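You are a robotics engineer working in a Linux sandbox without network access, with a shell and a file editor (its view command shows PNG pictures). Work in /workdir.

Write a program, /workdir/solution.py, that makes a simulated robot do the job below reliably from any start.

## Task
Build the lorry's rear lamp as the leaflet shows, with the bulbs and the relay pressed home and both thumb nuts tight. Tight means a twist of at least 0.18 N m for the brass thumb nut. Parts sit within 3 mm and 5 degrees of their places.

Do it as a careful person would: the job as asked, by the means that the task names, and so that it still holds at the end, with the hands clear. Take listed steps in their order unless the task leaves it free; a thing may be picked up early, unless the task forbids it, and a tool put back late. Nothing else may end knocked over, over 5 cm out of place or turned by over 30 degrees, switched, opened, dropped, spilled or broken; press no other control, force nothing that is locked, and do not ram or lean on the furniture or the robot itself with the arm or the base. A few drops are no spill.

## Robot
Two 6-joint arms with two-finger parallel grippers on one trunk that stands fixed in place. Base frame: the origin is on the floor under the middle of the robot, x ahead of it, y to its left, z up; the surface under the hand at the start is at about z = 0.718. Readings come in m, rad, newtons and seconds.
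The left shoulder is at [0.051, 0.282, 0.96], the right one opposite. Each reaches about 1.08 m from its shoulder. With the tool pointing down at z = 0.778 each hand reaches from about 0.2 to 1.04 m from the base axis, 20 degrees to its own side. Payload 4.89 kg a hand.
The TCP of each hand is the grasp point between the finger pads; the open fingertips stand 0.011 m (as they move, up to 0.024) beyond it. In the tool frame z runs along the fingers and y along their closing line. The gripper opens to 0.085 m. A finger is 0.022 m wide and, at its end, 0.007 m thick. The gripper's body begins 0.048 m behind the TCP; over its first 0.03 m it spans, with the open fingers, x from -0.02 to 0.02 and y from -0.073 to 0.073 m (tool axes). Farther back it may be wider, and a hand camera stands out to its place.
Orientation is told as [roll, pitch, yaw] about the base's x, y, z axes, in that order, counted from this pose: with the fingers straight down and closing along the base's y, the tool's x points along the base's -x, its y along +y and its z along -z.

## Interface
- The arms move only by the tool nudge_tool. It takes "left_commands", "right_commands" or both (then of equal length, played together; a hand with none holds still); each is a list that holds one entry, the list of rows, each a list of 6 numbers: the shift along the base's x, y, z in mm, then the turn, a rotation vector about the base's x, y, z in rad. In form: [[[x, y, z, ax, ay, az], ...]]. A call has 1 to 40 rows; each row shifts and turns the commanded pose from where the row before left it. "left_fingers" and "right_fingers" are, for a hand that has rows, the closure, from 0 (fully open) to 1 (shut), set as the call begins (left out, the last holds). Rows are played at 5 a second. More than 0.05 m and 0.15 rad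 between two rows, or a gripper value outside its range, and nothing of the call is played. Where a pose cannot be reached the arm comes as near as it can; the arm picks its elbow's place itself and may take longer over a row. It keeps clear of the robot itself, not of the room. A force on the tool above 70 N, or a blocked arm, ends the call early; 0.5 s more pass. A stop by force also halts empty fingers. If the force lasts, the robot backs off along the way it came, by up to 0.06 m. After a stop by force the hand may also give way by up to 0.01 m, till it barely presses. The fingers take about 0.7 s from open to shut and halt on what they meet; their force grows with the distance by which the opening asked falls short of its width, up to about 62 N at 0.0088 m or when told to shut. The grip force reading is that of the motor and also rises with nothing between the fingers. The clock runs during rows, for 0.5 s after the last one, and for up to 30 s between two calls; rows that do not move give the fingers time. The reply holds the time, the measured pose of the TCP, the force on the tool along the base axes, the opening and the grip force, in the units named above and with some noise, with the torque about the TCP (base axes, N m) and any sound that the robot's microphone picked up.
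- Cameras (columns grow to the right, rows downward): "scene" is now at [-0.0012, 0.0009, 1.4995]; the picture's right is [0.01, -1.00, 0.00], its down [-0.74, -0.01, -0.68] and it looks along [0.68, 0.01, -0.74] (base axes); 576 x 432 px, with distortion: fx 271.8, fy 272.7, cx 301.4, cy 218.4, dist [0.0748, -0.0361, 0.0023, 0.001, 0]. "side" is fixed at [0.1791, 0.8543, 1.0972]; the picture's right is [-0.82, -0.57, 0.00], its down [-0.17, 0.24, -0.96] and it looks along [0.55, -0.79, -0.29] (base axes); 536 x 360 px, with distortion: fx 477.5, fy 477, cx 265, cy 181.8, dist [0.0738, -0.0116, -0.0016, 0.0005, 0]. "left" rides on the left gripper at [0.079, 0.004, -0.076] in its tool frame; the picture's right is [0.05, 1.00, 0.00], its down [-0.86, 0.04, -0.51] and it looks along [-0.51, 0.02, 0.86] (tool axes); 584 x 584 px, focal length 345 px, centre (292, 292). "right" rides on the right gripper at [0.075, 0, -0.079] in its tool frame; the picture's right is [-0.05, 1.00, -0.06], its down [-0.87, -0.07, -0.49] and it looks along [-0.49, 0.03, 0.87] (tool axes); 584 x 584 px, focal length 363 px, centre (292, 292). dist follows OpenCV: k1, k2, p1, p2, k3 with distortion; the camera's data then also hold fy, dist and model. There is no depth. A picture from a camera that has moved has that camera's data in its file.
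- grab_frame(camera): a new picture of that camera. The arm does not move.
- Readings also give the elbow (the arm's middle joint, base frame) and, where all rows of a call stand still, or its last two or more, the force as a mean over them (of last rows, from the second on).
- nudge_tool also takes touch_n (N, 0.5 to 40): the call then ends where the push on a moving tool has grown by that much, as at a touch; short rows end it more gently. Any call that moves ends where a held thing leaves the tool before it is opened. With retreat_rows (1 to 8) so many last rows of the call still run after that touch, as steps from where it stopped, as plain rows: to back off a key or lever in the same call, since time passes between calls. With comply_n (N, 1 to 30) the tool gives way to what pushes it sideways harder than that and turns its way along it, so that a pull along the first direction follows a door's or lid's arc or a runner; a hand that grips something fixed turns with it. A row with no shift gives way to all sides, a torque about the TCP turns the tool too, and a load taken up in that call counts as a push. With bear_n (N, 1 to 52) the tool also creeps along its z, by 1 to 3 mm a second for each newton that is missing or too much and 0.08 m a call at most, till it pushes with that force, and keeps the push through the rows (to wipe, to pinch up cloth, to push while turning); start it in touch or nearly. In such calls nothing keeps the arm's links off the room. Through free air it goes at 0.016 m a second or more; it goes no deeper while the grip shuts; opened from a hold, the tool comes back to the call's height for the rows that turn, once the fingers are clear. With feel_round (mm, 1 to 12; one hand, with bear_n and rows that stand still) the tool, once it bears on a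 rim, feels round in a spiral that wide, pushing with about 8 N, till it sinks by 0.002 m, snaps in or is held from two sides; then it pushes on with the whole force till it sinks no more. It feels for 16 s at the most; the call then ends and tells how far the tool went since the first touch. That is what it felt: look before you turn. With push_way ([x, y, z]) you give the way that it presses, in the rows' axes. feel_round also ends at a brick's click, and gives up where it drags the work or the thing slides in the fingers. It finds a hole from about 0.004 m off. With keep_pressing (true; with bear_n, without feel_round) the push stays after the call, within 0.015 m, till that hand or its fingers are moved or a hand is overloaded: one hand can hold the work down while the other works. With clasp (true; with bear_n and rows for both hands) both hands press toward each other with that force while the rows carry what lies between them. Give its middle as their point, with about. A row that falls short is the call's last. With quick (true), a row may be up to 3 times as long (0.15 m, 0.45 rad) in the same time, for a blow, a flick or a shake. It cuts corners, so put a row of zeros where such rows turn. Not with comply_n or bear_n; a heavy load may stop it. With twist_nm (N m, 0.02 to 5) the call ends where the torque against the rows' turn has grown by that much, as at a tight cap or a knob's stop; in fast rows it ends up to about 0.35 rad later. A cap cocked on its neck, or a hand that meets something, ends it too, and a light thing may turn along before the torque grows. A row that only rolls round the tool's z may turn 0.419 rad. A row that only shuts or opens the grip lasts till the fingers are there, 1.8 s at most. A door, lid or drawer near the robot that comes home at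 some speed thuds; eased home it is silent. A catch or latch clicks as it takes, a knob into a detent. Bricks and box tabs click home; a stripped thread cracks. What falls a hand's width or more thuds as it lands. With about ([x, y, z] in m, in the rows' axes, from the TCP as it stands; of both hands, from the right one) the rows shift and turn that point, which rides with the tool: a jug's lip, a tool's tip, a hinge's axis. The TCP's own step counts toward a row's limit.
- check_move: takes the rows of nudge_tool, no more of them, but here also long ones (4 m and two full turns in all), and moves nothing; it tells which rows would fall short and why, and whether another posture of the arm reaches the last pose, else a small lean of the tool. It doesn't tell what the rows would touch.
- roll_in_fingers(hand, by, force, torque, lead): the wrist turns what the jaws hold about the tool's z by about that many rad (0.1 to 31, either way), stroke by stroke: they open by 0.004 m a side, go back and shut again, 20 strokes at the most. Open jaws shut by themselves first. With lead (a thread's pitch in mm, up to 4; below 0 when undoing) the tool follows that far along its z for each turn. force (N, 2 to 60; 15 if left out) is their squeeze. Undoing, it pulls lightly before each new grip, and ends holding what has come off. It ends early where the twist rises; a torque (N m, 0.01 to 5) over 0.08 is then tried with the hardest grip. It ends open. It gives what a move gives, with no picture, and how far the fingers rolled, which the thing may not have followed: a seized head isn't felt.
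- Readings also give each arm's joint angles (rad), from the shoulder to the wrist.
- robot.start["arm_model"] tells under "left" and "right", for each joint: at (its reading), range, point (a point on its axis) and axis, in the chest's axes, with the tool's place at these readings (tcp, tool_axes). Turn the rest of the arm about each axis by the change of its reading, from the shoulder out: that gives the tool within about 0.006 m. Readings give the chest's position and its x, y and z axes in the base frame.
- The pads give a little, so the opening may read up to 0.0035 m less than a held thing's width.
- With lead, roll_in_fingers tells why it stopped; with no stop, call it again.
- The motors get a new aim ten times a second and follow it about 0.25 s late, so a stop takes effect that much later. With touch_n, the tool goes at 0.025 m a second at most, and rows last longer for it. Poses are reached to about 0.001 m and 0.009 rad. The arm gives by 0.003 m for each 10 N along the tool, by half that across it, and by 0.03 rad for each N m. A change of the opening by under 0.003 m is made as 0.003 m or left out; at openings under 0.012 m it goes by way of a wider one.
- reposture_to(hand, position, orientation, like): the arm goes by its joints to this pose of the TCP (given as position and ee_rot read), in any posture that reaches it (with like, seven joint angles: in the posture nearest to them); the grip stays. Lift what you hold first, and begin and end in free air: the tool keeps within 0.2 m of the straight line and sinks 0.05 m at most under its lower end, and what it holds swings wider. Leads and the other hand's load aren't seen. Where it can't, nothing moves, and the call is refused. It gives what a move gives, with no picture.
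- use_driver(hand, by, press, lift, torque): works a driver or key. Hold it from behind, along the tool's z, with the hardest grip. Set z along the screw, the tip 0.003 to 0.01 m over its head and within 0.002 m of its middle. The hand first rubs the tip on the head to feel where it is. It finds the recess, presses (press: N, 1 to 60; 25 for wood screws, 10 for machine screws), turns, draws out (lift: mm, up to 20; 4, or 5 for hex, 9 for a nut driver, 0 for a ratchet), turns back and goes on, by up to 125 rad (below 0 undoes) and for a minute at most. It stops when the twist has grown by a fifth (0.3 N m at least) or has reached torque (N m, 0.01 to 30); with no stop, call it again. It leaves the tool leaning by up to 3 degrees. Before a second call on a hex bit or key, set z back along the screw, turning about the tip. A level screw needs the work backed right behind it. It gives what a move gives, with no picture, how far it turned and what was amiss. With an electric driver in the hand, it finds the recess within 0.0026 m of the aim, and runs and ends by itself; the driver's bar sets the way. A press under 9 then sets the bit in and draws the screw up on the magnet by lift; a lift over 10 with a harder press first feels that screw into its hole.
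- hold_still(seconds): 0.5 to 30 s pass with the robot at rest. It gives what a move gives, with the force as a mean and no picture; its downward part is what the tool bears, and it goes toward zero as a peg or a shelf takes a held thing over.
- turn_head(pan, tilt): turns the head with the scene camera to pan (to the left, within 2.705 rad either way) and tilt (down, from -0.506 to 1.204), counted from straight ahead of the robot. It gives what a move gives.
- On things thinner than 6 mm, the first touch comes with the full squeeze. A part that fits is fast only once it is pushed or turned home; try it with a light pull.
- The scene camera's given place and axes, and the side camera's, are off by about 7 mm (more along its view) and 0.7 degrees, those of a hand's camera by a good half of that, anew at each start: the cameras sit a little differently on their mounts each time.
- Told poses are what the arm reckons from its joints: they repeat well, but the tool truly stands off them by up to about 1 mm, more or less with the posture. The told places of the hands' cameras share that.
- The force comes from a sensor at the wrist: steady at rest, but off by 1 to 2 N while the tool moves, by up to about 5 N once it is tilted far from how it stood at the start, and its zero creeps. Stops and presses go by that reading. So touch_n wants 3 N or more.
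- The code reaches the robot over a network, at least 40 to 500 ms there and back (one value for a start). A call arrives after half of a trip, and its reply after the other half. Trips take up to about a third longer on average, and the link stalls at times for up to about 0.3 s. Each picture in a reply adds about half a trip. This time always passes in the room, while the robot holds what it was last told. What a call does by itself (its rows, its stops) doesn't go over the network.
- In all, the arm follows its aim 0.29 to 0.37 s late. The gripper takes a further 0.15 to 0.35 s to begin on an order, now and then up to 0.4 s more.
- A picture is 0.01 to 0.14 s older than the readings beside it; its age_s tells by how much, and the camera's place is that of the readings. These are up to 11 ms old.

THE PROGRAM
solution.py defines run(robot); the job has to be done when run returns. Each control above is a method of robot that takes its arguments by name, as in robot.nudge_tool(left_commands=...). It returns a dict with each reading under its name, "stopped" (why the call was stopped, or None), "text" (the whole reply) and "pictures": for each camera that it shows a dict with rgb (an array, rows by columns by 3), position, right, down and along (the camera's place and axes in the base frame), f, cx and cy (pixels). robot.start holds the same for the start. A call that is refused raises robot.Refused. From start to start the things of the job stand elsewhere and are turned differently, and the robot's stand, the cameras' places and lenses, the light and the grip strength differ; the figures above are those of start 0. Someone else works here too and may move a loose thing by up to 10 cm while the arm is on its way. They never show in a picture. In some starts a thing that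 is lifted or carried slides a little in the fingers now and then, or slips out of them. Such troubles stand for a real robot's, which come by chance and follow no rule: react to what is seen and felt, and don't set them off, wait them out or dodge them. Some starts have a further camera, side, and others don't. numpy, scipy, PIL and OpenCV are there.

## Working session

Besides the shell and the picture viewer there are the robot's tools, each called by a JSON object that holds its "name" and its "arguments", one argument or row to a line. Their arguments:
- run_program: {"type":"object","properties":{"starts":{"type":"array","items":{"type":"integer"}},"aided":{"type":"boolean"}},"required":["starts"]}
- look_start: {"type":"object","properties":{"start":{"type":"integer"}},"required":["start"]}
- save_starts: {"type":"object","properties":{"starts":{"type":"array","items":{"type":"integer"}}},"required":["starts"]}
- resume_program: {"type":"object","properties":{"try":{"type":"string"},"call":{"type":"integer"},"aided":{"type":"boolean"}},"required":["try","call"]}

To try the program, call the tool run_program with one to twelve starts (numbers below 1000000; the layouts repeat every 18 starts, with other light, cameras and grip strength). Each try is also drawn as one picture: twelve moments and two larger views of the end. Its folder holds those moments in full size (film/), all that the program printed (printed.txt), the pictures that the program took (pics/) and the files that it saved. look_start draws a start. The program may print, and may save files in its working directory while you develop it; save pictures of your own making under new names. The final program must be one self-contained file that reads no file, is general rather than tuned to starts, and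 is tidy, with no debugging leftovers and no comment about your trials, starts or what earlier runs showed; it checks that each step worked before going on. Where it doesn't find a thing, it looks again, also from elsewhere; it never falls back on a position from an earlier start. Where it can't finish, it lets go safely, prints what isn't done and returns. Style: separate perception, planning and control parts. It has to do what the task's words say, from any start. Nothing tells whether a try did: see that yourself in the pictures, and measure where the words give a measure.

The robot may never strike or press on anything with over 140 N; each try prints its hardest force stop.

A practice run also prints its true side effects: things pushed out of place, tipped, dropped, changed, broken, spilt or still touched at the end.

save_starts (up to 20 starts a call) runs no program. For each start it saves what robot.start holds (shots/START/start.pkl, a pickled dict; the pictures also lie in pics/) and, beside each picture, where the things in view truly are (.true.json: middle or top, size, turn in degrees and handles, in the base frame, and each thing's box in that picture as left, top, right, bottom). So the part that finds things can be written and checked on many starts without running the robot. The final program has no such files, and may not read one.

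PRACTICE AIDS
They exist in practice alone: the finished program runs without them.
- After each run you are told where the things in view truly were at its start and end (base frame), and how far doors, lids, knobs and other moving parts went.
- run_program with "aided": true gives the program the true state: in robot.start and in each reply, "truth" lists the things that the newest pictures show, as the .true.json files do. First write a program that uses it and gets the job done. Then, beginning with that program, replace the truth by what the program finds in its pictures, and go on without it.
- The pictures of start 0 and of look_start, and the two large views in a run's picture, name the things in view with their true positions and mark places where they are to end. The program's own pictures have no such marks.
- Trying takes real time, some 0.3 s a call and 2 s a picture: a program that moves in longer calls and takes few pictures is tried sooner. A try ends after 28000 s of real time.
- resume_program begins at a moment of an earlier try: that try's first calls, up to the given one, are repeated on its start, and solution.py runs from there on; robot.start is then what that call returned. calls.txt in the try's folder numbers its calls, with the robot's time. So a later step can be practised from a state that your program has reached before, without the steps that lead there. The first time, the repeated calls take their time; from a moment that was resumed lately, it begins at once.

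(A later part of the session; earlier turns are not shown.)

{"name": "run_program", "arguments": {
  "starts": [91,92,93,95,96,99,100,101,103,104,106,107],
  "aided": true
}}

```text
start 91: the program ran to its end; ended at 1295 s after 619 calls; force stops 0; side effects: rear bulb2 on the floor; picture: runs/016_start91/film.png
truly, at the start (base frame, m): lamp reflector middle [0.465, 0.272, 0.732], turned 5.0 degrees; amber lamp lens middle [0.723, -0.404, 0.755], turned -169.0 degrees; lamp reflector middle [0.687, 0.164, 0.741], turned -173.0 degrees; red lamp lens middle [0.959, -0.421, 0.75], turned 152.0 degrees; lamp reflector middle [0.906, 0.194, 0.732], turned -38.0 degrees; white lamp lens middle [0.512, -0.255, 0.746], turned 132.0 degrees; chrome lamp bezel middle [0.858, -0.084, 0.743], turned 104.0 degrees; lamp bulb middle [0.577, -0.157, 0.73], turned -150.0 degrees; lamp bulb middle [0.727, 0.298, 0.73], turned 124.0 degrees; lamp bulb middle [0.697, 0.302, 0.73], turned -144.0 degrees; brass thumb nut middle [0.774, -0.51, 0.727], turned -116.0 degrees; brass thumb nut middle [0.846, -0.567, 0.727], turned -40.0 degrees; flasher relay middle [0.851, -0.283, 0.742], turned -131.0 degrees; rear lamp housing middle [0.704, -0.114, 0.748], turned -84.0 degrees; lamp kit board middle [0.754, -0.109, 0.732], turned -84.0 degrees
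truly, at the end (base frame, m): lamp reflector middle [0.718, -0.037, 0.756], turned -25.0 degrees; amber lamp lens middle [0.724, -0.404, 0.755], turned -169.0 degrees; lamp reflector middle [0.734, -0.186, 0.756], turned 158.0 degrees; red lamp lens middle [0.959, -0.421, 0.75], turned 152.0 degrees; lamp reflector middle [0.726, -0.111, 0.756], turned -100.0 degrees; white lamp lens middle [0.512, -0.255, 0.746], turned 132.0 degrees; chrome lamp bezel middle [0.859, -0.084, 0.743], turned 104.0 degrees; lamp bulb middle [0.718, -0.037, 0.766], turned -150.0 degrees; lamp bulb middle [0.726, -0.112, 0.766], turned 161.0 degrees; lamp bulb middle [0.631, 0.922, 0.01], turned 10.0 degrees; brass thumb nut middle [0.774, -0.51, 0.727], turned -116.0 degrees; brass thumb nut middle [0.846, -0.567, 0.727], turned -40.0 degrees; flasher relay middle [0.852, -0.283, 0.742], turned -131.0 degrees
truly, parts that move: brown carton back bottom flap turns from 90 (shut) to 0 (open) degrees: 0 at the start, 0 to 0 on the way, 0 at the end; brown carton back wall turns from 90 (shut) to 0 (open) degrees: 178 at the start, 178 to 178 on the way, 178 at the end
Stopped: a bulb did not get to its seat: the fingers did not close on it.
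Not done: right bulb, left lens, middle lens, right lens, bezel, left thumb nut, right thumb nut, relay.

start 92: the program ran to its end; ended at 370 s after 193 calls; force stops 0; side effects: none; picture: runs/016_start92/film.png
truly, at the start (base frame, m): lamp reflector middle [0.827, 0.376, 0.725], turned 173.0 degrees; amber lamp lens middle [0.849, -0.431, 0.748], turned -146.0 degrees; lamp reflector middle [0.658, 0.092, 0.725], turned -43.0 degrees; red lamp lens middle [0.758, -0.393, 0.748], turned 86.0 degrees; lamp reflector middle [0.964, 0.226, 0.734], turned -171.0 degrees; white lamp lens middle [0.644, -0.295, 0.744], turned -4.0 degrees; chrome lamp bezel middle [0.931, -0.06, 0.736], turned 81.0 degrees; lamp bulb middle [0.872, 0.14, 0.731], turned 119.0 degrees; lamp bulb middle [0.9, 0.263, 0.731], turned -56.0 degrees; lamp bulb middle [0.817, 0.135, 0.731], turned 170.0 degrees; brass thumb nut middle [0.936, -0.258, 0.728], turned -68.0 degrees; brass thumb nut middle [1.015, -0.355, 0.719], turned -147.0 degrees; flasher relay middle [0.822, -0.262, 0.735], turned -127.0 degrees; rear lamp housing middle [0.78, -0.062, 0.742], turned -93.0 degrees
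truly, at the end (base frame, m): lamp reflector middle [0.827, 0.376, 0.725], turned 173.0 degrees; amber lamp lens middle [0.849, -0.431, 0.748], turned -146.0 degrees; lamp reflector middle [0.658, 0.092, 0.725], turned -43.0 degrees; red lamp lens middle [0.758, -0.393, 0.748], turned 86.0 degrees; lamp reflector middle [0.842, 0.064, 0.749], turned 172.0 degrees; white lamp lens middle [0.644, -0.295, 0.744], turned -4.0 degrees; chrome lamp bezel middle [0.931, -0.06, 0.736], turned 81.0 degrees; lamp bulb middle [0.872, 0.14, 0.731], turned 119.0 degrees; lamp bulb middle [0.9, 0.263, 0.731], turned -56.0 degrees; lamp bulb middle [0.817, 0.135, 0.731], turned 170.0 degrees; brass thumb nut middle [0.936, -0.258, 0.728], turned -68.0 degrees; brass thumb nut middle [1.015, -0.355, 0.719], turned -147.0 degrees; flasher relay middle [0.822, -0.262, 0.735], turned -128.0 degrees; teal bike shorts middle [0.769, -0.633, 0.745], its own corners (two of the hem, then the upper outer ends) [[0.722, -0.621, 0.713], [0.723, -0.739, 0.713], [0.831, -0.758, 0.716], [0.863, -0.61, 0.715]], the middle of its top edge [0.787, -0.711, 0.713], 19% lying open
Stopped: a reflector did not get to its seat: no grip has room.
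Not done: left reflector, middle reflector, right reflector, left bulb, middle bulb, right bulb, left lens, middle lens, right lens, bezel, left thumb nut, right thumb nut, relay.

start 93: the program ran to its end; ended at 1682 s after 708 calls; force stops 0; side effects: none; picture: runs/016_start93/film.png
truly, at the start (base frame, m): lamp reflector middle [0.709, 0.331, 0.727], turned 5.0 degrees; amber lamp lens middle [0.737, -0.388, 0.751], turned 175.0 degrees; lamp reflector middle [0.816, 0.203, 0.736], turned 149.0 degrees; red lamp lens middle [0.585, -0.472, 0.751], turned -80.0 degrees; lamp reflector middle [0.834, 0.332, 0.727], turned 130.0 degrees; white lamp lens middle [0.408, -0.187, 0.742], turned 149.0 degrees; chrome lamp bezel middle [0.847, -0.103, 0.738], turned 77.0 degrees; lamp bulb middle [0.563, 0.025, 0.725], turned -56.0 degrees; lamp bulb middle [0.918, 0.175, 0.728], turned 24.0 degrees; lamp bulb middle [0.655, 0.103, 0.734], turned 72.0 degrees; brass thumb nut middle [0.788, -0.286, 0.731], turned -54.0 degrees; brass thumb nut middle [0.865, -0.33, 0.731], turned 155.0 degrees; flasher relay middle [0.895, -0.47, 0.728], turned 155.0 degrees; teal bike shorts middle [0.669, -0.681, 0.747], its own corners (two of the hem, then the upper outer ends) [[0.622, -0.668, 0.716], [0.622, -0.786, 0.716], [0.73, -0.806, 0.719], [0.763, -0.658, 0.717]], the middle of its top edge [0.686, -0.758, 0.716], 19% lying open; rear lamp housing middle [0.686, -0.11, 0.744], turned -93.0 degrees; lamp kit board middle [0.739, -0.113, 0.727], turned -93.0 degrees
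truly, at the end (base frame, m): lamp reflector middle [0.705, -0.189, 0.752], turned -65.0 degrees; amber lamp lens middle [0.712, -0.03, 0.767], turned -139.0 degrees; lamp reflector middle [0.709, -0.11, 0.752], turned 63.0 degrees; red lamp lens middle [0.709, -0.11, 0.767], turned -53.0 degrees; lamp reflector middle [0.713, -0.03, 0.752], turned 88.0 degrees; white lamp lens middle [0.705, -0.189, 0.767], turned 176.0 degrees; chrome lamp bezel middle [0.709, -0.109, 0.748], turned 87.0 degrees; lamp bulb middle [0.705, -0.19, 0.763], turned -111.0 degrees; lamp bulb middle [0.709, -0.11, 0.763], turned 166.0 degrees; lamp bulb middle [0.713, -0.03, 0.763], turned 117.0 degrees; brass thumb nut middle [0.717, 0.035, 0.761], turned -35.0 degrees; brass thumb nut middle [0.701, -0.256, 0.761], turned 175.0 degrees; flasher relay middle [0.641, -0.147, 0.757], turned -92.0 degrees; teal bike shorts middle [0.669, -0.681, 0.747], its own corners (two of the hem, then the upper outer ends) [[0.622, -0.668, 0.716], [0.622, -0.786, 0.716], [0.73, -0.806, 0.719], [0.763, -0.658, 0.717]], the middle of its top edge [0.686, -0.758, 0.716], 19% lying open
truly, parts that move: brown carton back wall turns from 90 (shut) to 0 (open) degrees: 178 at the start, 178 to 178 on the way, 178 at the end; brown carton back bottom flap turns from 90 (shut) to 0 (open) degrees: 0 at the start, 0 to 0 on the way, 0 at the end
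The lamp is built.

start 95: the program ran to its end; ended at 1339 s after 677 calls; force stops 0; side effects: none; picture: runs/016_start95/film.png
truly, at the start (base frame, m): lamp reflector middle [0.67, 0.367, 0.732], turned 37.0 degrees; amber lamp lens middle [0.809, -0.353, 0.75], turned -140.0 degrees; lamp reflector middle [0.934, 0.221, 0.736], turned -178.0 degrees; red lamp lens middle [0.645, -0.327, 0.75], turned 20.0 degrees; lamp reflector middle [0.779, 0.448, 0.727], turned -95.0 degrees; white lamp lens middle [0.623, -0.209, 0.747], turned -92.0 degrees; chrome lamp bezel middle [0.916, -0.028, 0.738], turned 105.0 degrees; lamp bulb middle [0.696, 0.231, 0.734], turned -176.0 degrees; lamp bulb middle [0.848, 0.179, 0.734], turned -54.0 degrees; lamp bulb middle [0.795, 0.332, 0.734], turned 140.0 degrees; brass thumb nut middle [0.975, -0.348, 0.721], turned -179.0 degrees; brass thumb nut middle [0.903, -0.384, 0.73], turned 134.0 degrees; flasher relay middle [0.888, -0.442, 0.728], turned 43.0 degrees; rear lamp housing middle [0.753, -0.01, 0.744], turned -95.0 degrees; teal bike shorts middle [0.721, -0.581, 0.747], its own corners (two of the hem, then the upper outer ends) [[0.674, -0.566, 0.715], [0.67, -0.685, 0.715], [0.777, -0.707, 0.719], [0.815, -0.56, 0.717]], the middle of its top edge [0.736, -0.659, 0.715], 19% lying open; lamp kit board middle [0.806, -0.015, 0.726], turned -95.0 degrees
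truly, at the end (base frame, m): lamp reflector middle [0.771, -0.09, 0.751], turned -21.0 degrees; amber lamp lens middle [0.782, 0.066, 0.766], turned -94.0 degrees; lamp reflector middle [0.782, 0.067, 0.751], turned 39.0 degrees; red lamp lens middle [0.777, -0.012, 0.766], turned 66.0 degrees; lamp reflector middle [0.777, -0.012, 0.751], turned -166.0 degrees; white lamp lens middle [0.771, -0.09, 0.766], turned -29.0 degrees; chrome lamp bezel middle [0.777, -0.012, 0.748], turned 85.0 degrees; lamp bulb middle [0.771, -0.09, 0.762], turned 154.0 degrees; lamp bulb middle [0.777, -0.012, 0.762], turned 41.0 degrees; lamp bulb middle [0.783, 0.067, 0.762], turned 176.0 degrees; brass thumb nut middle [0.975, -0.348, 0.721], turned -179.0 degrees; brass thumb nut middle [0.904, -0.384, 0.73], turned 134.0 degrees; flasher relay middle [0.888, -0.442, 0.728], turned 43.0 degrees; teal bike shorts middle [0.721, -0.581, 0.747], its own corners (two of the hem, then the upper outer ends) [[0.674, -0.566, 0.715], [0.67, -0.685, 0.715], [0.777, -0.707, 0.719], [0.815, -0.56, 0.717]], the middle of its top edge [0.736, -0.659, 0.715], 19% lying open
truly, parts that move: brown carton left wall turns from 90 (shut) to 0 (open) degrees: 2 at the start, 2 to 2 on the way, 2 at the end; brown carton left bottom flap turns from 90 (shut) to 0 (open) degrees: 0 at the start, 0 to 0 on the way, 0 at the end; brown carton back bottom flap turns from 90 (shut) to 0 (open) degrees: 0 at the start, 0 to 0 on the way, 0 at the end
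Stopped: a bezel is not to be found.
Not done: bezel, left thumb nut, right thumb nut, relay.

start 96: the program ran to its end; ended at 1586 s after 720 calls; force stops 0; side effects: none; picture: runs/016_start96/film.png
truly, at the start (base frame, m): lamp reflector middle [0.408, 0.238, 0.728], turned -95.0 degrees; amber lamp lens middle [0.649, -0.099, 0.751], turned -114.0 degrees; lamp reflector middle [0.852, 0.562, 0.728], turned -103.0 degrees; red lamp lens middle [0.926, -0.158, 0.742], turned -73.0 degrees; lamp reflector middle [0.821, 0.341, 0.736], turned 138.0 degrees; white lamp lens middle [0.635, -0.192, 0.751], turned -179.0 degrees; chrome lamp bezel middle [0.798, 0.158, 0.738], turned 105.0 degrees; lamp bulb middle [0.904, 0.387, 0.726], turned -147.0 degrees; lamp bulb middle [0.534, 0.43, 0.726], turned -142.0 degrees; lamp bulb middle [0.662, 0.5, 0.734], turned -159.0 degrees; brass thumb nut middle [0.776, -0.093, 0.731], turned 130.0 degrees; brass thumb nut middle [0.715, -0.13, 0.731], turned 5.0 degrees; flasher relay middle [0.836, -0.245, 0.729], turned -149.0 degrees; rear lamp housing middle [0.658, 0.154, 0.744], turned -91.0 degrees; lamp kit board middle [0.71, 0.153, 0.727], turned -91.0 degrees; teal bike shorts middle [0.66, -0.417, 0.748], its own corners (two of the hem, then the upper outer ends) [[0.613, -0.406, 0.717], [0.616, -0.524, 0.717], [0.725, -0.54, 0.72], [0.753, -0.391, 0.718]], the middle of its top edge [0.68, -0.494, 0.717], 19% lying open
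truly, at the end (base frame, m): lamp reflector middle [0.681, 0.231, 0.752], turned -143.0 degrees; amber lamp lens middle [0.681, 0.23, 0.766], turned -94.0 degrees; lamp reflector middle [0.679, 0.079, 0.752], turned 141.0 degrees; red lamp lens middle [0.679, 0.156, 0.766], turned -69.0 degrees; lamp reflector middle [0.68, 0.155, 0.752], turned 88.0 degrees; white lamp lens middle [0.679, 0.079, 0.766], turned -148.0 degrees; chrome lamp bezel middle [0.68, 0.155, 0.748], turned 89.0 degrees; lamp bulb middle [0.68, 0.155, 0.762], turned -43.0 degrees; lamp bulb middle [0.679, 0.079, 0.762], turned -166.0 degrees; lamp bulb middle [0.681, 0.231, 0.762], turned 162.0 degrees; brass thumb nut middle [0.682, 0.294, 0.76], turned 99.0 degrees; brass thumb nut middle [0.678, 0.016, 0.76], turned -79.0 degrees; flasher relay middle [0.617, 0.118, 0.756], turned -90.0 degrees; teal bike shorts middle [0.66, -0.417, 0.748], its own corners (two of the hem, then the upper outer ends) [[0.613, -0.406, 0.717], [0.616, -0.524, 0.717], [0.725, -0.54, 0.72], [0.753, -0.391, 0.718]], the middle of its top edge [0.68, -0.494, 0.717], 19% lying open; folded orange bike shorts middle [0.487, -0.739, 0.739], turned 0.0 degrees; folded black bike shorts middle [0.49, -0.758, 0.723], turned -2.0 degrees
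truly, parts that move: brown carton back bottom flap turns from 90 (shut) to 0 (open) degrees: 0 at the start, 0 to 0 on the way, 0 at the end
The lamp is built.

start 99: the program ran to its end; ended at 488 s after 278 calls; force stops 0; side effects: none; picture: runs/016_start99/film.png
truly, at the start (base frame, m): lamp reflector middle [0.609, 0.426, 0.739], turned -22.0 degrees; amber lamp lens middle [0.74, -0.121, 0.754], turned -124.0 degrees; lamp reflector middle [0.563, 0.246, 0.736], turned 100.0 degrees; red lamp lens middle [0.773, -0.281, 0.754], turned 4.0 degrees; lamp reflector middle [0.792, 0.447, 0.739], turned -58.0 degrees; white lamp lens middle [0.628, -0.151, 0.754], turned -16.0 degrees; chrome lamp bezel middle [0.856, 0.123, 0.741], turned 89.0 degrees; lamp bulb middle [0.745, 0.342, 0.752], turned -78.0 degrees; lamp bulb middle [0.661, 0.53, 0.728], turned 80.0 degrees; lamp bulb middle [0.804, 0.327, 0.737], turned -147.0 degrees; brass thumb nut middle [1.069, -0.205, 0.725], turned -57.0 degrees; brass thumb nut middle [0.864, -0.106, 0.734], turned 116.0 degrees; flasher relay middle [0.902, -0.199, 0.74], turned -118.0 degrees; rear lamp housing middle [0.692, 0.085, 0.747], turned -83.0 degrees; lamp kit board middle [0.745, 0.092, 0.73], turned -83.0 degrees
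truly, at the end (base frame, m): lamp reflector middle [0.716, 0.089, 0.755], turned -81.0 degrees; amber lamp lens middle [0.74, -0.121, 0.754], turned -124.0 degrees; lamp reflector middle [0.563, 0.246, 0.736], turned 100.0 degrees; red lamp lens middle [0.773, -0.281, 0.754], turned 4.0 degrees; lamp reflector middle [0.706, 0.167, 0.755], turned -17.0 degrees; white lamp lens middle [0.628, -0.151, 0.754], turned -16.0 degrees; chrome lamp bezel middle [0.856, 0.123, 0.741], turned 89.0 degrees; lamp bulb middle [0.745, 0.342, 0.752], turned -78.0 degrees; lamp bulb middle [0.661, 0.53, 0.728], turned 80.0 degrees; lamp bulb middle [0.804, 0.327, 0.737], turned -147.0 degrees; brass thumb nut middle [1.069, -0.205, 0.725], turned -57.0 degrees; brass thumb nut middle [0.864, -0.106, 0.734], turned 116.0 degrees; flasher relay middle [0.902, -0.199, 0.74], turned -116.0 degrees; teal bike shorts middle [0.776, -0.48, 0.75], its own corners (two of the hem, then the upper outer ends) [[0.727, -0.475, 0.719], [0.747, -0.592, 0.719], [0.857, -0.592, 0.722], [0.864, -0.441, 0.72]], the middle of its top edge [0.806, -0.553, 0.719], 19% lying open
Stopped: a reflector did not get to its seat: no grip has room.
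Not done: middle reflector, right reflector, left bulb, middle bulb, right bulb, left lens, middle lens, right lens, bezel, left thumb nut, right thumb nut, relay.

start 100: the program ran to its end; ended at 455 s after 224 calls; force stops 0; side effects: none; picture: runs/016_start100/film.png
truly, at the start (base frame, m): lamp reflector middle [0.837, 0.418, 0.727], turned 87.0 degrees; amber lamp lens middle [0.838, -0.223, 0.75], turned 66.0 degrees; lamp reflector middle [0.665, 0.27, 0.735], turned -34.0 degrees; red lamp lens middle [0.652, -0.34, 0.75], turned -177.0 degrees; lamp reflector middle [0.904, 0.36, 0.735], turned -77.0 degrees; white lamp lens middle [0.587, -0.171, 0.746], turned -74.0 degrees; chrome lamp bezel middle [0.861, -0.021, 0.737], turned -76.0 degrees; lamp bulb middle [0.853, 0.279, 0.733], turned 104.0 degrees; lamp bulb middle [0.747, 0.348, 0.733], turned 72.0 degrees; lamp bulb middle [0.915, 0.232, 0.733], turned -27.0 degrees; brass thumb nut middle [0.783, -0.38, 0.73], turned -143.0 degrees; brass thumb nut middle [1.001, -0.34, 0.721], turned 61.0 degrees; flasher relay middle [0.754, -0.204, 0.736], turned 133.0 degrees; rear lamp housing middle [0.719, -0.012, 0.743], turned -93.0 degrees; lamp kit board middle [0.772, -0.015, 0.726], turned -93.0 degrees; teal bike shorts middle [0.7, -0.583, 0.747], its own corners (two of the hem, then the upper outer ends) [[0.653, -0.57, 0.715], [0.652, -0.688, 0.715], [0.76, -0.708, 0.718], [0.795, -0.561, 0.717]], the middle of its top edge [0.717, -0.661, 0.715], 19% lying open
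truly, at the end (base frame, m): lamp reflector middle [0.837, 0.418, 0.727], turned 87.0 degrees; amber lamp lens middle [0.838, -0.223, 0.75], turned 66.0 degrees; lamp reflector middle [0.665, 0.27, 0.735], turned -34.0 degrees; red lamp lens middle [0.652, -0.34, 0.75], turned -177.0 degrees; lamp reflector middle [0.753, 0.068, 0.763], turned -121.0 degrees; white lamp lens middle [0.587, -0.171, 0.746], turned -74.0 degrees; chrome lamp bezel middle [0.857, -0.023, 0.737], turned -76.0 degrees; lamp bulb middle [0.853, 0.279, 0.733], turned 104.0 degrees; lamp bulb middle [0.747, 0.348, 0.733], turned 72.0 degrees; lamp bulb middle [0.915, 0.232, 0.733], turned -27.0 degrees; brass thumb nut middle [0.783, -0.38, 0.73], turned -143.0 degrees; brass thumb nut middle [1.001, -0.34, 0.721], turned 61.0 degrees; flasher relay middle [0.754, -0.204, 0.736], turned 136.0 degrees; teal bike shorts middle [0.7, -0.583, 0.747], its own corners (two of the hem, then the upper outer ends) [[0.653, -0.57, 0.715], [0.652, -0.688, 0.715], [0.76, -0.708, 0.718], [0.795, -0.561, 0.717]], the middle of its top edge [0.717, -0.661, 0.715], 19% lying open
Stopped: a reflector did not get to its seat: no grip has room.
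Not done: left reflector, middle reflector, right reflector, left bulb, middle bulb, right bulb, left lens, middle lens, right lens, bezel, left thumb nut, right thumb nut, relay.

start 101: the program ran to its end; ended at 431 s after 215 calls; force stops 0; side effects: none; picture: runs/016_start101/film.png
truly, at the start (base frame, m): lamp reflector middle [0.655, 0.136, 0.729], turned -16.0 degrees; amber lamp lens middle [0.779, -0.413, 0.752], turned -83.0 degrees; lamp reflector middle [0.842, 0.24, 0.738], turned -27.0 degrees; red lamp lens middle [0.962, -0.391, 0.748], turned -153.0 degrees; lamp reflector middle [1.042, 0.195, 0.729], turned 167.0 degrees; white lamp lens middle [0.634, -0.208, 0.743], turned 107.0 degrees; chrome lamp bezel middle [0.943, -0.089, 0.739], turned -105.0 degrees; lamp bulb middle [0.866, 0.357, 0.727], turned -3.0 degrees; lamp bulb middle [0.799, 0.369, 0.727], turned 52.0 degrees; lamp bulb middle [0.878, 0.13, 0.736], turned -39.0 degrees; brass thumb nut middle [0.909, -0.315, 0.732], turned -80.0 degrees; brass thumb nut middle [0.823, -0.349, 0.732], turned -150.0 degrees; flasher relay middle [0.853, -0.414, 0.739], turned -120.0 degrees; teal bike shorts middle [0.739, -0.625, 0.75], its own corners (two of the hem, then the upper outer ends) [[0.693, -0.61, 0.718], [0.686, -0.728, 0.718], [0.793, -0.753, 0.721], [0.834, -0.607, 0.72]], the middle of its top edge [0.752, -0.703, 0.718], 19% lying open; rear lamp housing middle [0.786, -0.055, 0.745], turned -96.0 degrees; lamp kit board middle [0.836, -0.061, 0.729], turned -96.0 degrees
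truly, at the end (base frame, m): lamp reflector middle [0.809, -0.058, 0.753], turned -72.0 degrees; amber lamp lens middle [0.779, -0.413, 0.752], turned -83.0 degrees; lamp reflector middle [0.816, 0.016, 0.753], turned -132.0 degrees; red lamp lens middle [0.962, -0.391, 0.748], turned -153.0 degrees; lamp reflector middle [1.042, 0.195, 0.729], turned 167.0 degrees; white lamp lens middle [0.634, -0.208, 0.743], turned 107.0 degrees; chrome lamp bezel middle [0.944, -0.089, 0.739], turned -105.0 degrees; lamp bulb middle [0.866, 0.357, 0.727], turned -3.0 degrees; lamp bulb middle [0.799, 0.369, 0.727], turned 52.0 degrees; lamp bulb middle [0.878, 0.13, 0.736], turned -39.0 degrees; brass thumb nut middle [0.909, -0.315, 0.732], turned -80.0 degrees; brass thumb nut middle [0.823, -0.349, 0.732], turned -150.0 degrees; flasher relay middle [0.853, -0.414, 0.739], turned -120.0 degrees; teal bike shorts middle [0.739, -0.625, 0.75], its own corners (two of the hem, then the upper outer ends) [[0.693, -0.61, 0.718], [0.686, -0.728, 0.718], [0.793, -0.753, 0.721], [0.834, -0.607, 0.72]], the middle of its top edge [0.752, -0.703, 0.718], 19% lying open
Stopped: a reflector did not get to its seat: no grip has room.
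Not done: middle reflector, right reflector, left bulb, middle bulb, right bulb, left lens, middle lens, right lens, bezel, left thumb nut, right thumb nut, relay.

start 103: the program ran to its end; ended at 1659 s after 753 calls; force stops 0; side effects: none; picture: runs/016_start103/film.png
truly, at the start (base frame, m): lamp reflector middle [0.704, 0.313, 0.733], turned 136.0 degrees; amber lamp lens middle [0.832, -0.288, 0.748], turned 57.0 degrees; lamp reflector middle [0.948, 0.428, 0.724], turned -17.0 degrees; red lamp lens middle [0.658, -0.333, 0.748], turned 45.0 degrees; lamp reflector middle [0.968, 0.235, 0.732], turned -50.0 degrees; white lamp lens middle [0.711, -0.254, 0.748], turned -101.0 degrees; chrome lamp bezel middle [0.895, -0.044, 0.735], turned 97.0 degrees; lamp bulb middle [0.787, 0.393, 0.722], turned -127.0 degrees; lamp bulb middle [0.622, 0.214, 0.722], turned 45.0 degrees; lamp bulb middle [0.87, 0.312, 0.731], turned -106.0 degrees; brass thumb nut middle [0.93, -0.407, 0.728], turned 22.0 degrees; brass thumb nut middle [0.98, -0.313, 0.719], turned 102.0 degrees; flasher relay middle [0.809, -0.463, 0.725], turned 59.0 degrees; rear lamp housing middle [0.745, -0.018, 0.741], turned -93.0 degrees; lamp kit board middle [0.799, -0.02, 0.724], turned -93.0 degrees
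truly, at the end (base frame, m): lamp reflector middle [0.772, 0.062, 0.749], turned 132.0 degrees; amber lamp lens middle [0.772, 0.062, 0.764], turned 88.0 degrees; lamp reflector middle [0.768, -0.018, 0.749], turned -55.0 degrees; red lamp lens middle [0.768, -0.018, 0.764], turned 88.0 degrees; lamp reflector middle [0.764, -0.098, 0.749], turned -94.0 degrees; white lamp lens middle [0.765, -0.098, 0.764], turned -60.0 degrees; chrome lamp bezel middle [0.768, -0.019, 0.745], turned 87.0 degrees; lamp bulb middle [0.769, -0.018, 0.76], turned 146.0 degrees; lamp bulb middle [0.765, -0.098, 0.76], turned 87.0 degrees; lamp bulb middle [0.773, 0.062, 0.76], turned 145.0 degrees; brass thumb nut middle [0.776, 0.127, 0.758], turned -71.0 degrees; brass thumb nut middle [0.762, -0.164, 0.758], turned 21.0 degrees; flasher relay middle [0.701, -0.055, 0.754], turned -93.0 degrees; teal bike shorts middle [0.732, -0.589, 0.744], its own corners (two of the hem, then the upper outer ends) [[0.685, -0.576, 0.712], [0.685, -0.695, 0.712], [0.794, -0.714, 0.716], [0.826, -0.566, 0.714]], the middle of its top edge [0.75, -0.666, 0.713], 19% lying open
truly, parts that move: brown carton back bottom flap turns from 90 (shut) to 0 (open) degrees: 0 at the start, 0 to 0 on the way, 0 at the end
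The lamp is built.

start 104: the program ran to its end; ended at 1958 s after 746 calls; force stops 0; side effects: none; picture: runs/016_start104/film.png
truly, at the start (base frame, m): lamp reflector middle [0.924, 0.324, 0.736], turned -163.0 degrees; amber lamp lens middle [0.599, -0.221, 0.742], turned 124.0 degrees; lamp reflector middle [0.989, 0.386, 0.727], turned -59.0 degrees; red lamp lens middle [0.839, -0.264, 0.751], turned 50.0 degrees; lamp reflector middle [0.924, 0.213, 0.736], turned -111.0 degrees; white lamp lens middle [0.737, -0.368, 0.751], turned 173.0 degrees; chrome lamp bezel middle [0.925, 0.031, 0.738], turned 104.0 degrees; lamp bulb middle [0.746, 0.292, 0.734], turned 68.0 degrees; lamp bulb middle [0.82, 0.283, 0.734], turned 4.0 degrees; lamp bulb middle [0.638, 0.388, 0.725], turned 111.0 degrees; brass thumb nut middle [0.629, -0.081, 0.722], turned 14.0 degrees; brass thumb nut middle [0.96, -0.276, 0.731], turned -156.0 degrees; flasher relay middle [0.935, -0.371, 0.737], turned -114.0 degrees; rear lamp housing middle [0.763, -0.004, 0.744], turned -87.0 degrees; lamp kit board middle [0.815, -0.002, 0.727], turned -87.0 degrees
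truly, at the end (base frame, m): lamp reflector middle [0.782, 0.074, 0.751], turned 145.0 degrees; amber lamp lens middle [0.783, 0.075, 0.766], turned 144.0 degrees; lamp reflector middle [0.787, -0.003, 0.751], turned -36.0 degrees; red lamp lens middle [0.787, -0.003, 0.766], turned 116.0 degrees; lamp reflector middle [0.791, -0.081, 0.751], turned 161.0 degrees; white lamp lens middle [0.791, -0.08, 0.766], turned -132.0 degrees; chrome lamp bezel middle [0.786, -0.003, 0.748], turned 93.0 degrees; lamp bulb middle [0.787, -0.003, 0.762], turned 157.0 degrees; lamp bulb middle [0.783, 0.074, 0.762], turned 78.0 degrees; lamp bulb middle [0.79, -0.081, 0.762], turned 31.0 degrees; brass thumb nut middle [0.794, -0.145, 0.76], turned -121.0 degrees; brass thumb nut middle [0.78, 0.138, 0.76], turned -127.0 degrees; flasher relay middle [0.725, -0.045, 0.756], turned -86.0 degrees; teal bike shorts middle [0.806, -0.574, 0.748], its own corners (two of the hem, then the upper outer ends) [[0.758, -0.566, 0.716], [0.769, -0.684, 0.716], [0.879, -0.692, 0.719], [0.897, -0.541, 0.718]], the middle of its top edge [0.831, -0.649, 0.716], 19% lying open
truly, parts that move: brown carton left bottom flap turns from 90 (shut) to 0 (open) degrees: 0 at the start, 0 to 0 on the way, 0 at the end; brown carton back top flap turns from 90 (shut) to 0 (open) degrees: 0 at the start, 0 to 0 on the way, 0 at the end
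The lamp is built.

start 106: the program ran to its end; ended at 444 s after 224 calls; force stops 0; side effects: none; picture: runs/016_start106/film.png
truly, at the start (base frame, m): lamp reflector middle [1.007, 0.358, 0.739], turned 89.0 degrees; amber lamp lens middle [0.707, -0.385, 0.756], turned -142.0 degrees; lamp reflector middle [0.596, -0.01, 0.733], turned 132.0 degrees; red lamp lens middle [0.713, -0.282, 0.756], turned 125.0 degrees; lamp reflector middle [0.602, 0.158, 0.733], turned 93.0 degrees; white lamp lens middle [0.833, -0.334, 0.756], turned 74.0 degrees; chrome lamp bezel middle [0.934, -0.049, 0.744], turned -104.0 degrees; lamp bulb middle [0.94, 0.161, 0.739], turned -97.0 degrees; lamp bulb middle [0.909, 0.38, 0.731], turned -163.0 degrees; lamp bulb middle [0.709, 0.307, 0.735], turned -135.0 degrees; brass thumb nut middle [0.877, -0.396, 0.736], turned -58.0 degrees; brass thumb nut middle [0.848, -0.255, 0.736], turned -88.0 degrees; flasher relay middle [0.963, -0.298, 0.743], turned -37.0 degrees; rear lamp housing middle [0.79, -0.024, 0.75], turned -93.0 degrees
truly, at the end (base frame, m): lamp reflector middle [1.007, 0.358, 0.739], turned 89.0 degrees; amber lamp lens middle [0.707, -0.385, 0.756], turned -142.0 degrees; lamp reflector middle [0.819, 0.053, 0.757], turned 111.0 degrees; red lamp lens middle [0.713, -0.282, 0.756], turned 125.0 degrees; lamp reflector middle [0.75, 0.029, 0.757], turned 59.0 degrees; white lamp lens middle [0.833, -0.334, 0.756], turned 74.0 degrees; chrome lamp bezel middle [0.934, -0.049, 0.744], turned -104.0 degrees; lamp bulb middle [0.94, 0.161, 0.739], turned -97.0 degrees; lamp bulb middle [0.909, 0.38, 0.731], turned -163.0 degrees; lamp bulb middle [0.709, 0.307, 0.735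], turned -136.0 degrees; brass thumb nut middle [0.877, -0.396, 0.736], turned -58.0 degrees; brass thumb nut middle [0.848, -0.255, 0.736], turned -88.0 degrees; flasher relay middle [0.963, -0.298, 0.743], turned -37.0 degrees; teal bike shorts middle [0.77, -0.595, 0.753], its own corners (two of the hem, then the upper outer ends) [[0.723, -0.582, 0.721], [0.722, -0.7, 0.721], [0.83, -0.72, 0.725], [0.864, -0.572, 0.723]], the middle of its top edge [0.787, -0.672, 0.721], 19% lying open
truly, parts that move: brown carton left bottom flap turns from 90 (shut) to 0 (open) degrees: 0 at the start, 0 to 0 on the way, 0 at the end
Stopped: a reflector did not get to its seat: no grip has room.
Not done: middle reflector, right reflector, left bulb, middle bulb, right bulb, left lens, middle lens, right lens, bezel, left thumb nut, right thumb nut, relay.

start 107: the program ran to its end; ended at 362 s after 192 calls; force stops 0; side effects: none; picture: runs/016_start107/film.png
truly, at the start (base frame, m): lamp reflector middle [0.6, 0.409, 0.743], turned 107.0 degrees; amber lamp lens middle [0.676, -0.233, 0.757], turned -114.0 degrees; lamp reflector middle [0.897, 0.55, 0.734], turned -9.0 degrees; red lamp lens middle [0.877, -0.303, 0.748], turned 31.0 degrees; lamp reflector middle [0.56, 0.514, 0.734], turned -23.0 degrees; white lamp lens middle [0.725, -0.11, 0.757], turned 79.0 degrees; chrome lamp bezel middle [0.848, 0.12, 0.745], turned -87.0 degrees; lamp bulb middle [0.592, 0.292, 0.735], turned -146.0 degrees; lamp bulb middle [0.716, 0.459, 0.741], turned -70.0 degrees; lamp bulb middle [0.709, 0.532, 0.732], turned -18.0 degrees; brass thumb nut middle [0.818, -0.07, 0.737], turned 126.0 degrees; brass thumb nut middle [0.963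, -0.242, 0.729], turned -89.0 degrees; flasher relay middle [0.946, -0.164, 0.735], turned -117.0 degrees; rear lamp housing middle [0.701, 0.113, 0.75], turned -87.0 degrees; lamp kit board middle [0.752, 0.116, 0.734], turned -87.0 degrees
truly, at the end (base frame, m): lamp reflector middle [0.694, 0.238, 0.76], turned 92.0 degrees; amber lamp lens middle [0.676, -0.233, 0.757], turned -114.0 degrees; lamp reflector middle [0.897, 0.55, 0.734], turned -9.0 degrees; red lamp lens middle [0.877, -0.303, 0.748], turned 31.0 degrees; lamp reflector middle [0.56, 0.514, 0.734], turned -23.0 degrees; white lamp lens middle [0.725, -0.11, 0.757], turned 79.0 degrees; chrome lamp bezel middle [0.848, 0.12, 0.745], turned -87.0 degrees; lamp bulb middle [0.592, 0.292, 0.735], turned -147.0 degrees; lamp bulb middle [0.716, 0.459, 0.741], turned -70.0 degrees; lamp bulb middle [0.709, 0.532, 0.732], turned -18.0 degrees; brass thumb nut middle [0.818, -0.07, 0.737], turned 126.0 degrees; brass thumb nut middle [0.963, -0.242, 0.729], turned -89.0 degrees; flasher relay middle [0.946, -0.164, 0.735], turned -117.0 degrees; teal bike shorts middle [0.739, -0.457, 0.755], its own corners (two of the hem, then the upper outer ends) [[0.691, -0.449, 0.723], [0.702, -0.566, 0.723], [0.812, -0.575, 0.726], [0.83, -0.425, 0.725]], the middle of its top edge [0.764, -0.532, 0.723], 19% lying open; folded orange bike shorts middle [0.587, -0.789, 0.746], turned 4.0 degrees; folded black bike shorts middle [0.591, -0.808, 0.729], turned 1.0 degrees
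Stopped: a reflector did not get to its seat: no grip has room.
Not done: left reflector, middle reflector, right reflector, left bulb, middle bulb, right bulb, left lens, middle lens, right lens, bezel, left thumb nut, right thumb nut, relay.
```

```bash
cd /workdir; grep -h TWIST runs/016_*/log.txt; for s in 91 92 95 99 100 101 106 107; do echo "### $s"; grep -v '^ *#' runs/016_start$s/log.txt | awk '/====/{buf=""} {buf=buf"\n"$0} END{print buf}' | grep -vE '^(LETGO|SEEN|HOUSING|PLAN .* None|!! bring)' | head -14 | cut -c1-125; done; grep -v '^[0-9]* $' /tmp/t12.txt; wc -l /tmp/t12.txt
```

```text
TWIST [-0.09, 0.16, 0.12, 0.23] -71.0 -71.0
TWIST [-0.08, 0.08, -0.01, 0.11, 0.11, 0.08, -0.02, 0.03, 0.11, -0.04, 0.08, -0.05, -0.1, 0.04] 21.0 21.0
TWIST [0.11, -0.03, 0.1, 0.12, -0.03, 0.04, 0.09, -0.05, 0.08, -0.08, 0.11, 0.09, 0.01, 0.06] -127.0 -127.0
TWIST [0.01, 0.09, 0.14, 0.26] -120.0 -121.0
TWIST [0.0, -0.04, 0.1, -0.11, 0.09, 0.15, 0.13, 0.14, 0.13, 0.15, 0.17, 0.12, 0.21] -34.0 -35.0
TWIST [-0.12, 0.02, 0.06, -0.1, 0.08, -0.05, 0.14, 0.08, -0.01, 0.15, 0.11, 0.08, 0.1, 0.11] 175.0 175.0
TWIST [0.07, 0.17, 0.43] 99.0 99.0
TWIST [0.29] -79.0 -79.0
### 91

==== STEP bulb  #300 t504
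EXAMINE #304 bulb at[-444.5 42.9 -13.3] t80 err[-0. 0.6 0.1] T81 s0.27
PLAN bulb L c3.9 tilt55/25 w24 op40/40 seat
!! DROP bulb #317 6 35 [-421.   42.  117.]
!! set_down Mishap dropped #317
EXAMINE #326 bulb None was at[-444.4 43.1 121.4] t80 err[-20.8 339.5 89.9] T0
SEARCH #332 False bulb []
SEARCH #332 True bulb [[-273.0, 198.0, 68.0]]
EXAMINE #336 bulb None was at[-262.6 199.9 66.1] t80 err[143.7 187. 38.3] T0
SEARCH #342 False bulb []
SEARCH #342 True bulb []
SEARCH #375 False bezel [[-14.0, 169.0, -1.0], [-14.0, 169.0, -1.0], [-14.0, 169.0, -1.0]]
SEARCH #375 False lens [[311.0, -13.0, 25.0], [127.0, -220.0, 16.0], [357.0, 237.0, 21.0]]
### 92

==== STEP reflector  #82 t120
EXAMINE #86 reflector at[-298.3 172.5 -2. ] t0 err[-0. 0.1 -0.7] T0 s0.34
PLAN reflector L c0.8 tilt12/12 w49 op65/65 seat
!! DROP reflector #95 11 15 [-129.   56.   60.]
!! set_down Mishap dropped #95
EXAMINE #104 reflector None was at[-128.6 56.4 73.2] t0 err[-0.2 -0.9 58.8] T0
SEARCH #110 False reflector [[-93.0, 163.0, 5.0], [-10.0, 157.0, 4.0]]
EXAMINE #114 reflector None was at[-91.1 161.7 -1.8] t17 err[102.3 -42.7 -15.5] T0
EXAMINE #118 reflector at[ -8. 151.4 6.5] t25 err[ 88.6 -124.5 -7.3] T0 s0.20
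EXAMINE #125 reflector at[-11.3 152.1 0.1] t19 err[ 89.5 -121.2 -13.6] T0 s0.23
EXAMINE #132 reflector at[-11.3 152.2 -0.1] t17 err[ 89.5 -121.2 -13.8] T0 s0.23
EXAMINE #139 reflector at[-12.9 143.2 9.7] t175 err[ 80.7 -119.2 -4.2] T0 s0.20
EXAMINE #146 reflector at[ -8.4 147.2 0.4] t172 err[ 84.5 -123.9 -13.3] T0 s0.27
### 95

==== STEP bezel  #537 t982
EXAMINE #541 bezel at[ 4.8 167.3 -0.2] t0 err[-0.1 0.2 1. ] T0 s0.40
PLAN bezel L c3.4 tilt30/30 w71 op85/85 seat
!! DROP bezel #553 11 12 [-0. 24. 98.]
!! set_down Mishap dropped #553
EXAMINE #562 bezel None was at[ -0.2 24. 103.2] t0 err[ 0.1 0.5 92.5] T0
SEARCH #568 False bezel []
SEARCH #568 True bezel []
SEARCH #574 False bezel []
SEARCH #574 True bezel []
SEARCH #607 False bezel []
SEARCH #607 False relay [[431.0, 169.0, -10.0]]
SEARCH #607 False thumb nut [[325.0, 253.0, -14.0], [368.0, 184.0, -5.0]]
### 99

==== STEP reflector  #128 t214
EXAMINE #132 reflector at[-353.2 -41.8 -2. ] t0 err[-1. 0.1 1. ] T0 s0.37
PLAN reflector L c0.3 tilt0/0 w49 op65/65 seat
!! DROP reflector #146 16 18 [-1. 24. 61.]
!! set_down Mishap dropped #146
EXAMINE #155 reflector None was at[-0.6 24. 73.7] t0 err[-1.3 -0. 59.6] T0
SEARCH #161 False reflector [[65.0, 156.0, 9.0], [-13.0, 171.0, 7.0], [-91.0, 177.0, 16.0]]
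EXAMINE #165 reflector None was at[ 63. 156.2 2.2] t19 err[135.7 -46.5 -10.9] T0
EXAMINE #169 reflector at[-18. 168.5 9.1] t31 err[138. 34.3 -4.1] T0 s0.22
PLAN reflector L c18.9 tilt4/35 w49 op65/65 seat
!! take Mishap the fingers did not close on it #178
EXAMINE #185 reflector at[-16.9 167.5 11.6] t164 err[137.2 33.2 -1.6] T0 s0.20
EXAMINE #192 reflector at[-15.6 166.4 6.4] t161 err[136.3 31.7 -6.7] T0 s0.20
### 100

==== STEP reflector  #82 t133
EXAMINE #86 reflector at[-387.5 165.5 -2. ] t0 err[-0.4 0.8 1.7] T0 s0.36
PLAN reflector L c0.3 tilt0/0 w49 op65/65 seat
!! DROP reflector #96 16 18 [-80.  25.  61.]
!! set_down Mishap dropped #96
EXAMINE #105 reflector None was at[-80.4 24.5 74.1] t0 err[-5.3 -1. 48.6] T25
SEARCH #111 False reflector [[-80.0, 121.0, 9.0], [-3.0, 147.0, 8.0], [79.0, 165.0, 8.0]]
EXAMINE #115 reflector at[-77.6 120. 10.3] t22 err[ 88.4 -9.2 -14.2] T25 s0.21
PLAN reflector L c4.0 tilt2/24 w49 op65/65 seat
!! take Mishap the fingers did not close on it #126
EXAMINE #133 reflector at[-75.3 119.7 7.8] t24 err[ 88. -11.4 -16.7] T25 s0.20
PLAN reflector L c23.4 tilt0/24 w49 op65/65 seat
NOTSEEN #135 reflector at[-75.3 119.7 7.8] t24 err[ 88. -11.4 -16.7] T25 s0.08 [ 0.9  0.4 -0.6]
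### 101

==== STEP reflector  #105 t200
EXAMINE #109 reflector at[-189.8 -161.3 -11. ] t0 err[-0.5 0.2 0.4] T0 s0.34
PLAN reflector L c0.7 tilt0/0 w46 op62/62 seat
!! DROP reflector #121 14 15 [ 0. 24. 64.]
!! set_down Mishap dropped #121
EXAMINE #130 reflector None was at[-0. 24.2 76.7] t1 err[-0.3 0.1 58.4] T0
SEARCH #136 False reflector [[21.0, 171.0, 8.0], [98.0, 154.0, 7.0], [-63.0, 178.0, 9.0]]
EXAMINE #140 reflector at[ 18.9 172.6 1.5] t23 err[135.8 -31.7 -11.9] T0 s0.21
EXAMINE #147 reflector at[ 15.9 171.6 -1.5] t15 err[135.3 -28.7 -14.7] T0 s0.21
EXAMINE #154 reflector at[ 18.4 165.9 -1.2] t172 err[129.7 -30.6 -14.4] T0 s0.27
EXAMINE #161 reflector at[ 19.4 167.7 -4. ] t171 err[131.3 -31.6 -17. ] T0 s0.23
EXAMINE #168 reflector at[ 18.2 167.5 -0.8] t169 err[131.2 -30.5 -14. ] T0 s0.26
EXAMINE #175 reflector at[ 19.9 168.6 -4.7] t172 err[132. -32.2 -17.7] T0 s0.22
### 106

==== STEP reflector  #108 t202
EXAMINE #112 reflector at[-174.5 -203.5 -11. ] t0 err[ 0. -0.6 1.1] T0 s0.42
PLAN reflector L c0.4 tilt0/0 w48 op64/64 seat
!! DROP reflector #120 11 16 [-52. -44.  61.]
!! set_down Mishap dropped #120
EXAMINE #129 reflector None was at[-52.1 -44.3 73.9] t0 err[ 0.3 -0.2 60.1] T0
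SEARCH #135 False reflector [[-58.0, 162.0, 5.0]]
EXAMINE #139 reflector at[-62.5 158.4 1.5] t173 err[129.6 -25.6 -10.7] T0 s0.25
EXAMINE #146 reflector at[-60.4 159.7 -1.5] t172 err[130.7 -27.8 -13.6] T0 s0.26
EXAMINE #153 reflector at[-58.6 158.1 2.8] t156 err[129.1 -29.5 -9.5] T0 s0.22
EXAMINE #160 reflector at[-59.9 162.8 -2.8] t168 err[133.8 -28.5 -14.9] T0 s0.25
EXAMINE #167 reflector at[-60.4 159. -1.4] t173 err[130.1 -27.7 -13.5] T0 s0.26
EXAMINE #174 reflector at[-61.2 157.7 -0.6] t174 err[128.8 -26.9 -12.7] T0 s0.23
### 107

==== STEP reflector  #82 t120
EXAMINE #86 reflector at[-318.4 -92.9 -2. ] t0 err[-0.1 0.6 -0.4] T0 s0.42
PLAN reflector L c0.4 tilt0/0 w47 op63/63 seat
!! DROP reflector #98 11 15 [-133.   -2.   63.]
!! set_down Mishap dropped #98
EXAMINE #107 reflector None was at[-132.5 -2.5 75.6] t0 err[-1.1 0.5 55.7] T6
SEARCH #113 False reflector [[-76.0, 155.0, 7.0], [2.0, 153.0, 7.0]]
EXAMINE #117 reflector at[-80.1 156.2 7.6] t18 err[150.5 -42. -8.4] T6 s0.19
EXAMINE #124 reflector at[-79.5 155.2 6.9] t25 err[149.6 -42.7 -9. ] T6 s0.20
EXAMINE #131 reflector at[-79.9 154.9 7.6] t27 err[149.3 -42.3 -8.3] T6 s0.21
EXAMINE #138 reflector at[-80.5 155.2 7.2] t26 err[149.6 -41.8 -8.7] T6 s0.23
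EXAMINE #145 reflector at[-78.7 158.1 2.5] t27 err[152.4 -43.3 -13.1] T6 s0.21
EXAMINE #152 reflector at[-78.7 157.9 3. ] t29 err[152.2 -43.3 -12.6] T6 s0.21
119 bul[-375.  229.]x1.04 L18.0 L3.7
123 rel[310. 307.]x1.02 NONE
124 rel[339. 261.]x1.03 NONE
146 thu[237. 309.]x1.07 R55.5
148 rel[322. 269.]x1.06 R15.4 R7.5
158 bul[-245.  263.]x1.01 L53.1 L3.5
160 thu[237. 273.]x1.04 R54.5
164 bul[-53.  99.]x0.88 L15.6 R3.2
175 rel[305. 277.]x1.01 NONE
182 bul[-279.  226.]x1.02 L17.1 L3.5
203 rel[397. 291.]x1.00 NONE
207 rel[368. 322.]x1.05 NONE
120 /tmp/t12.txt
```

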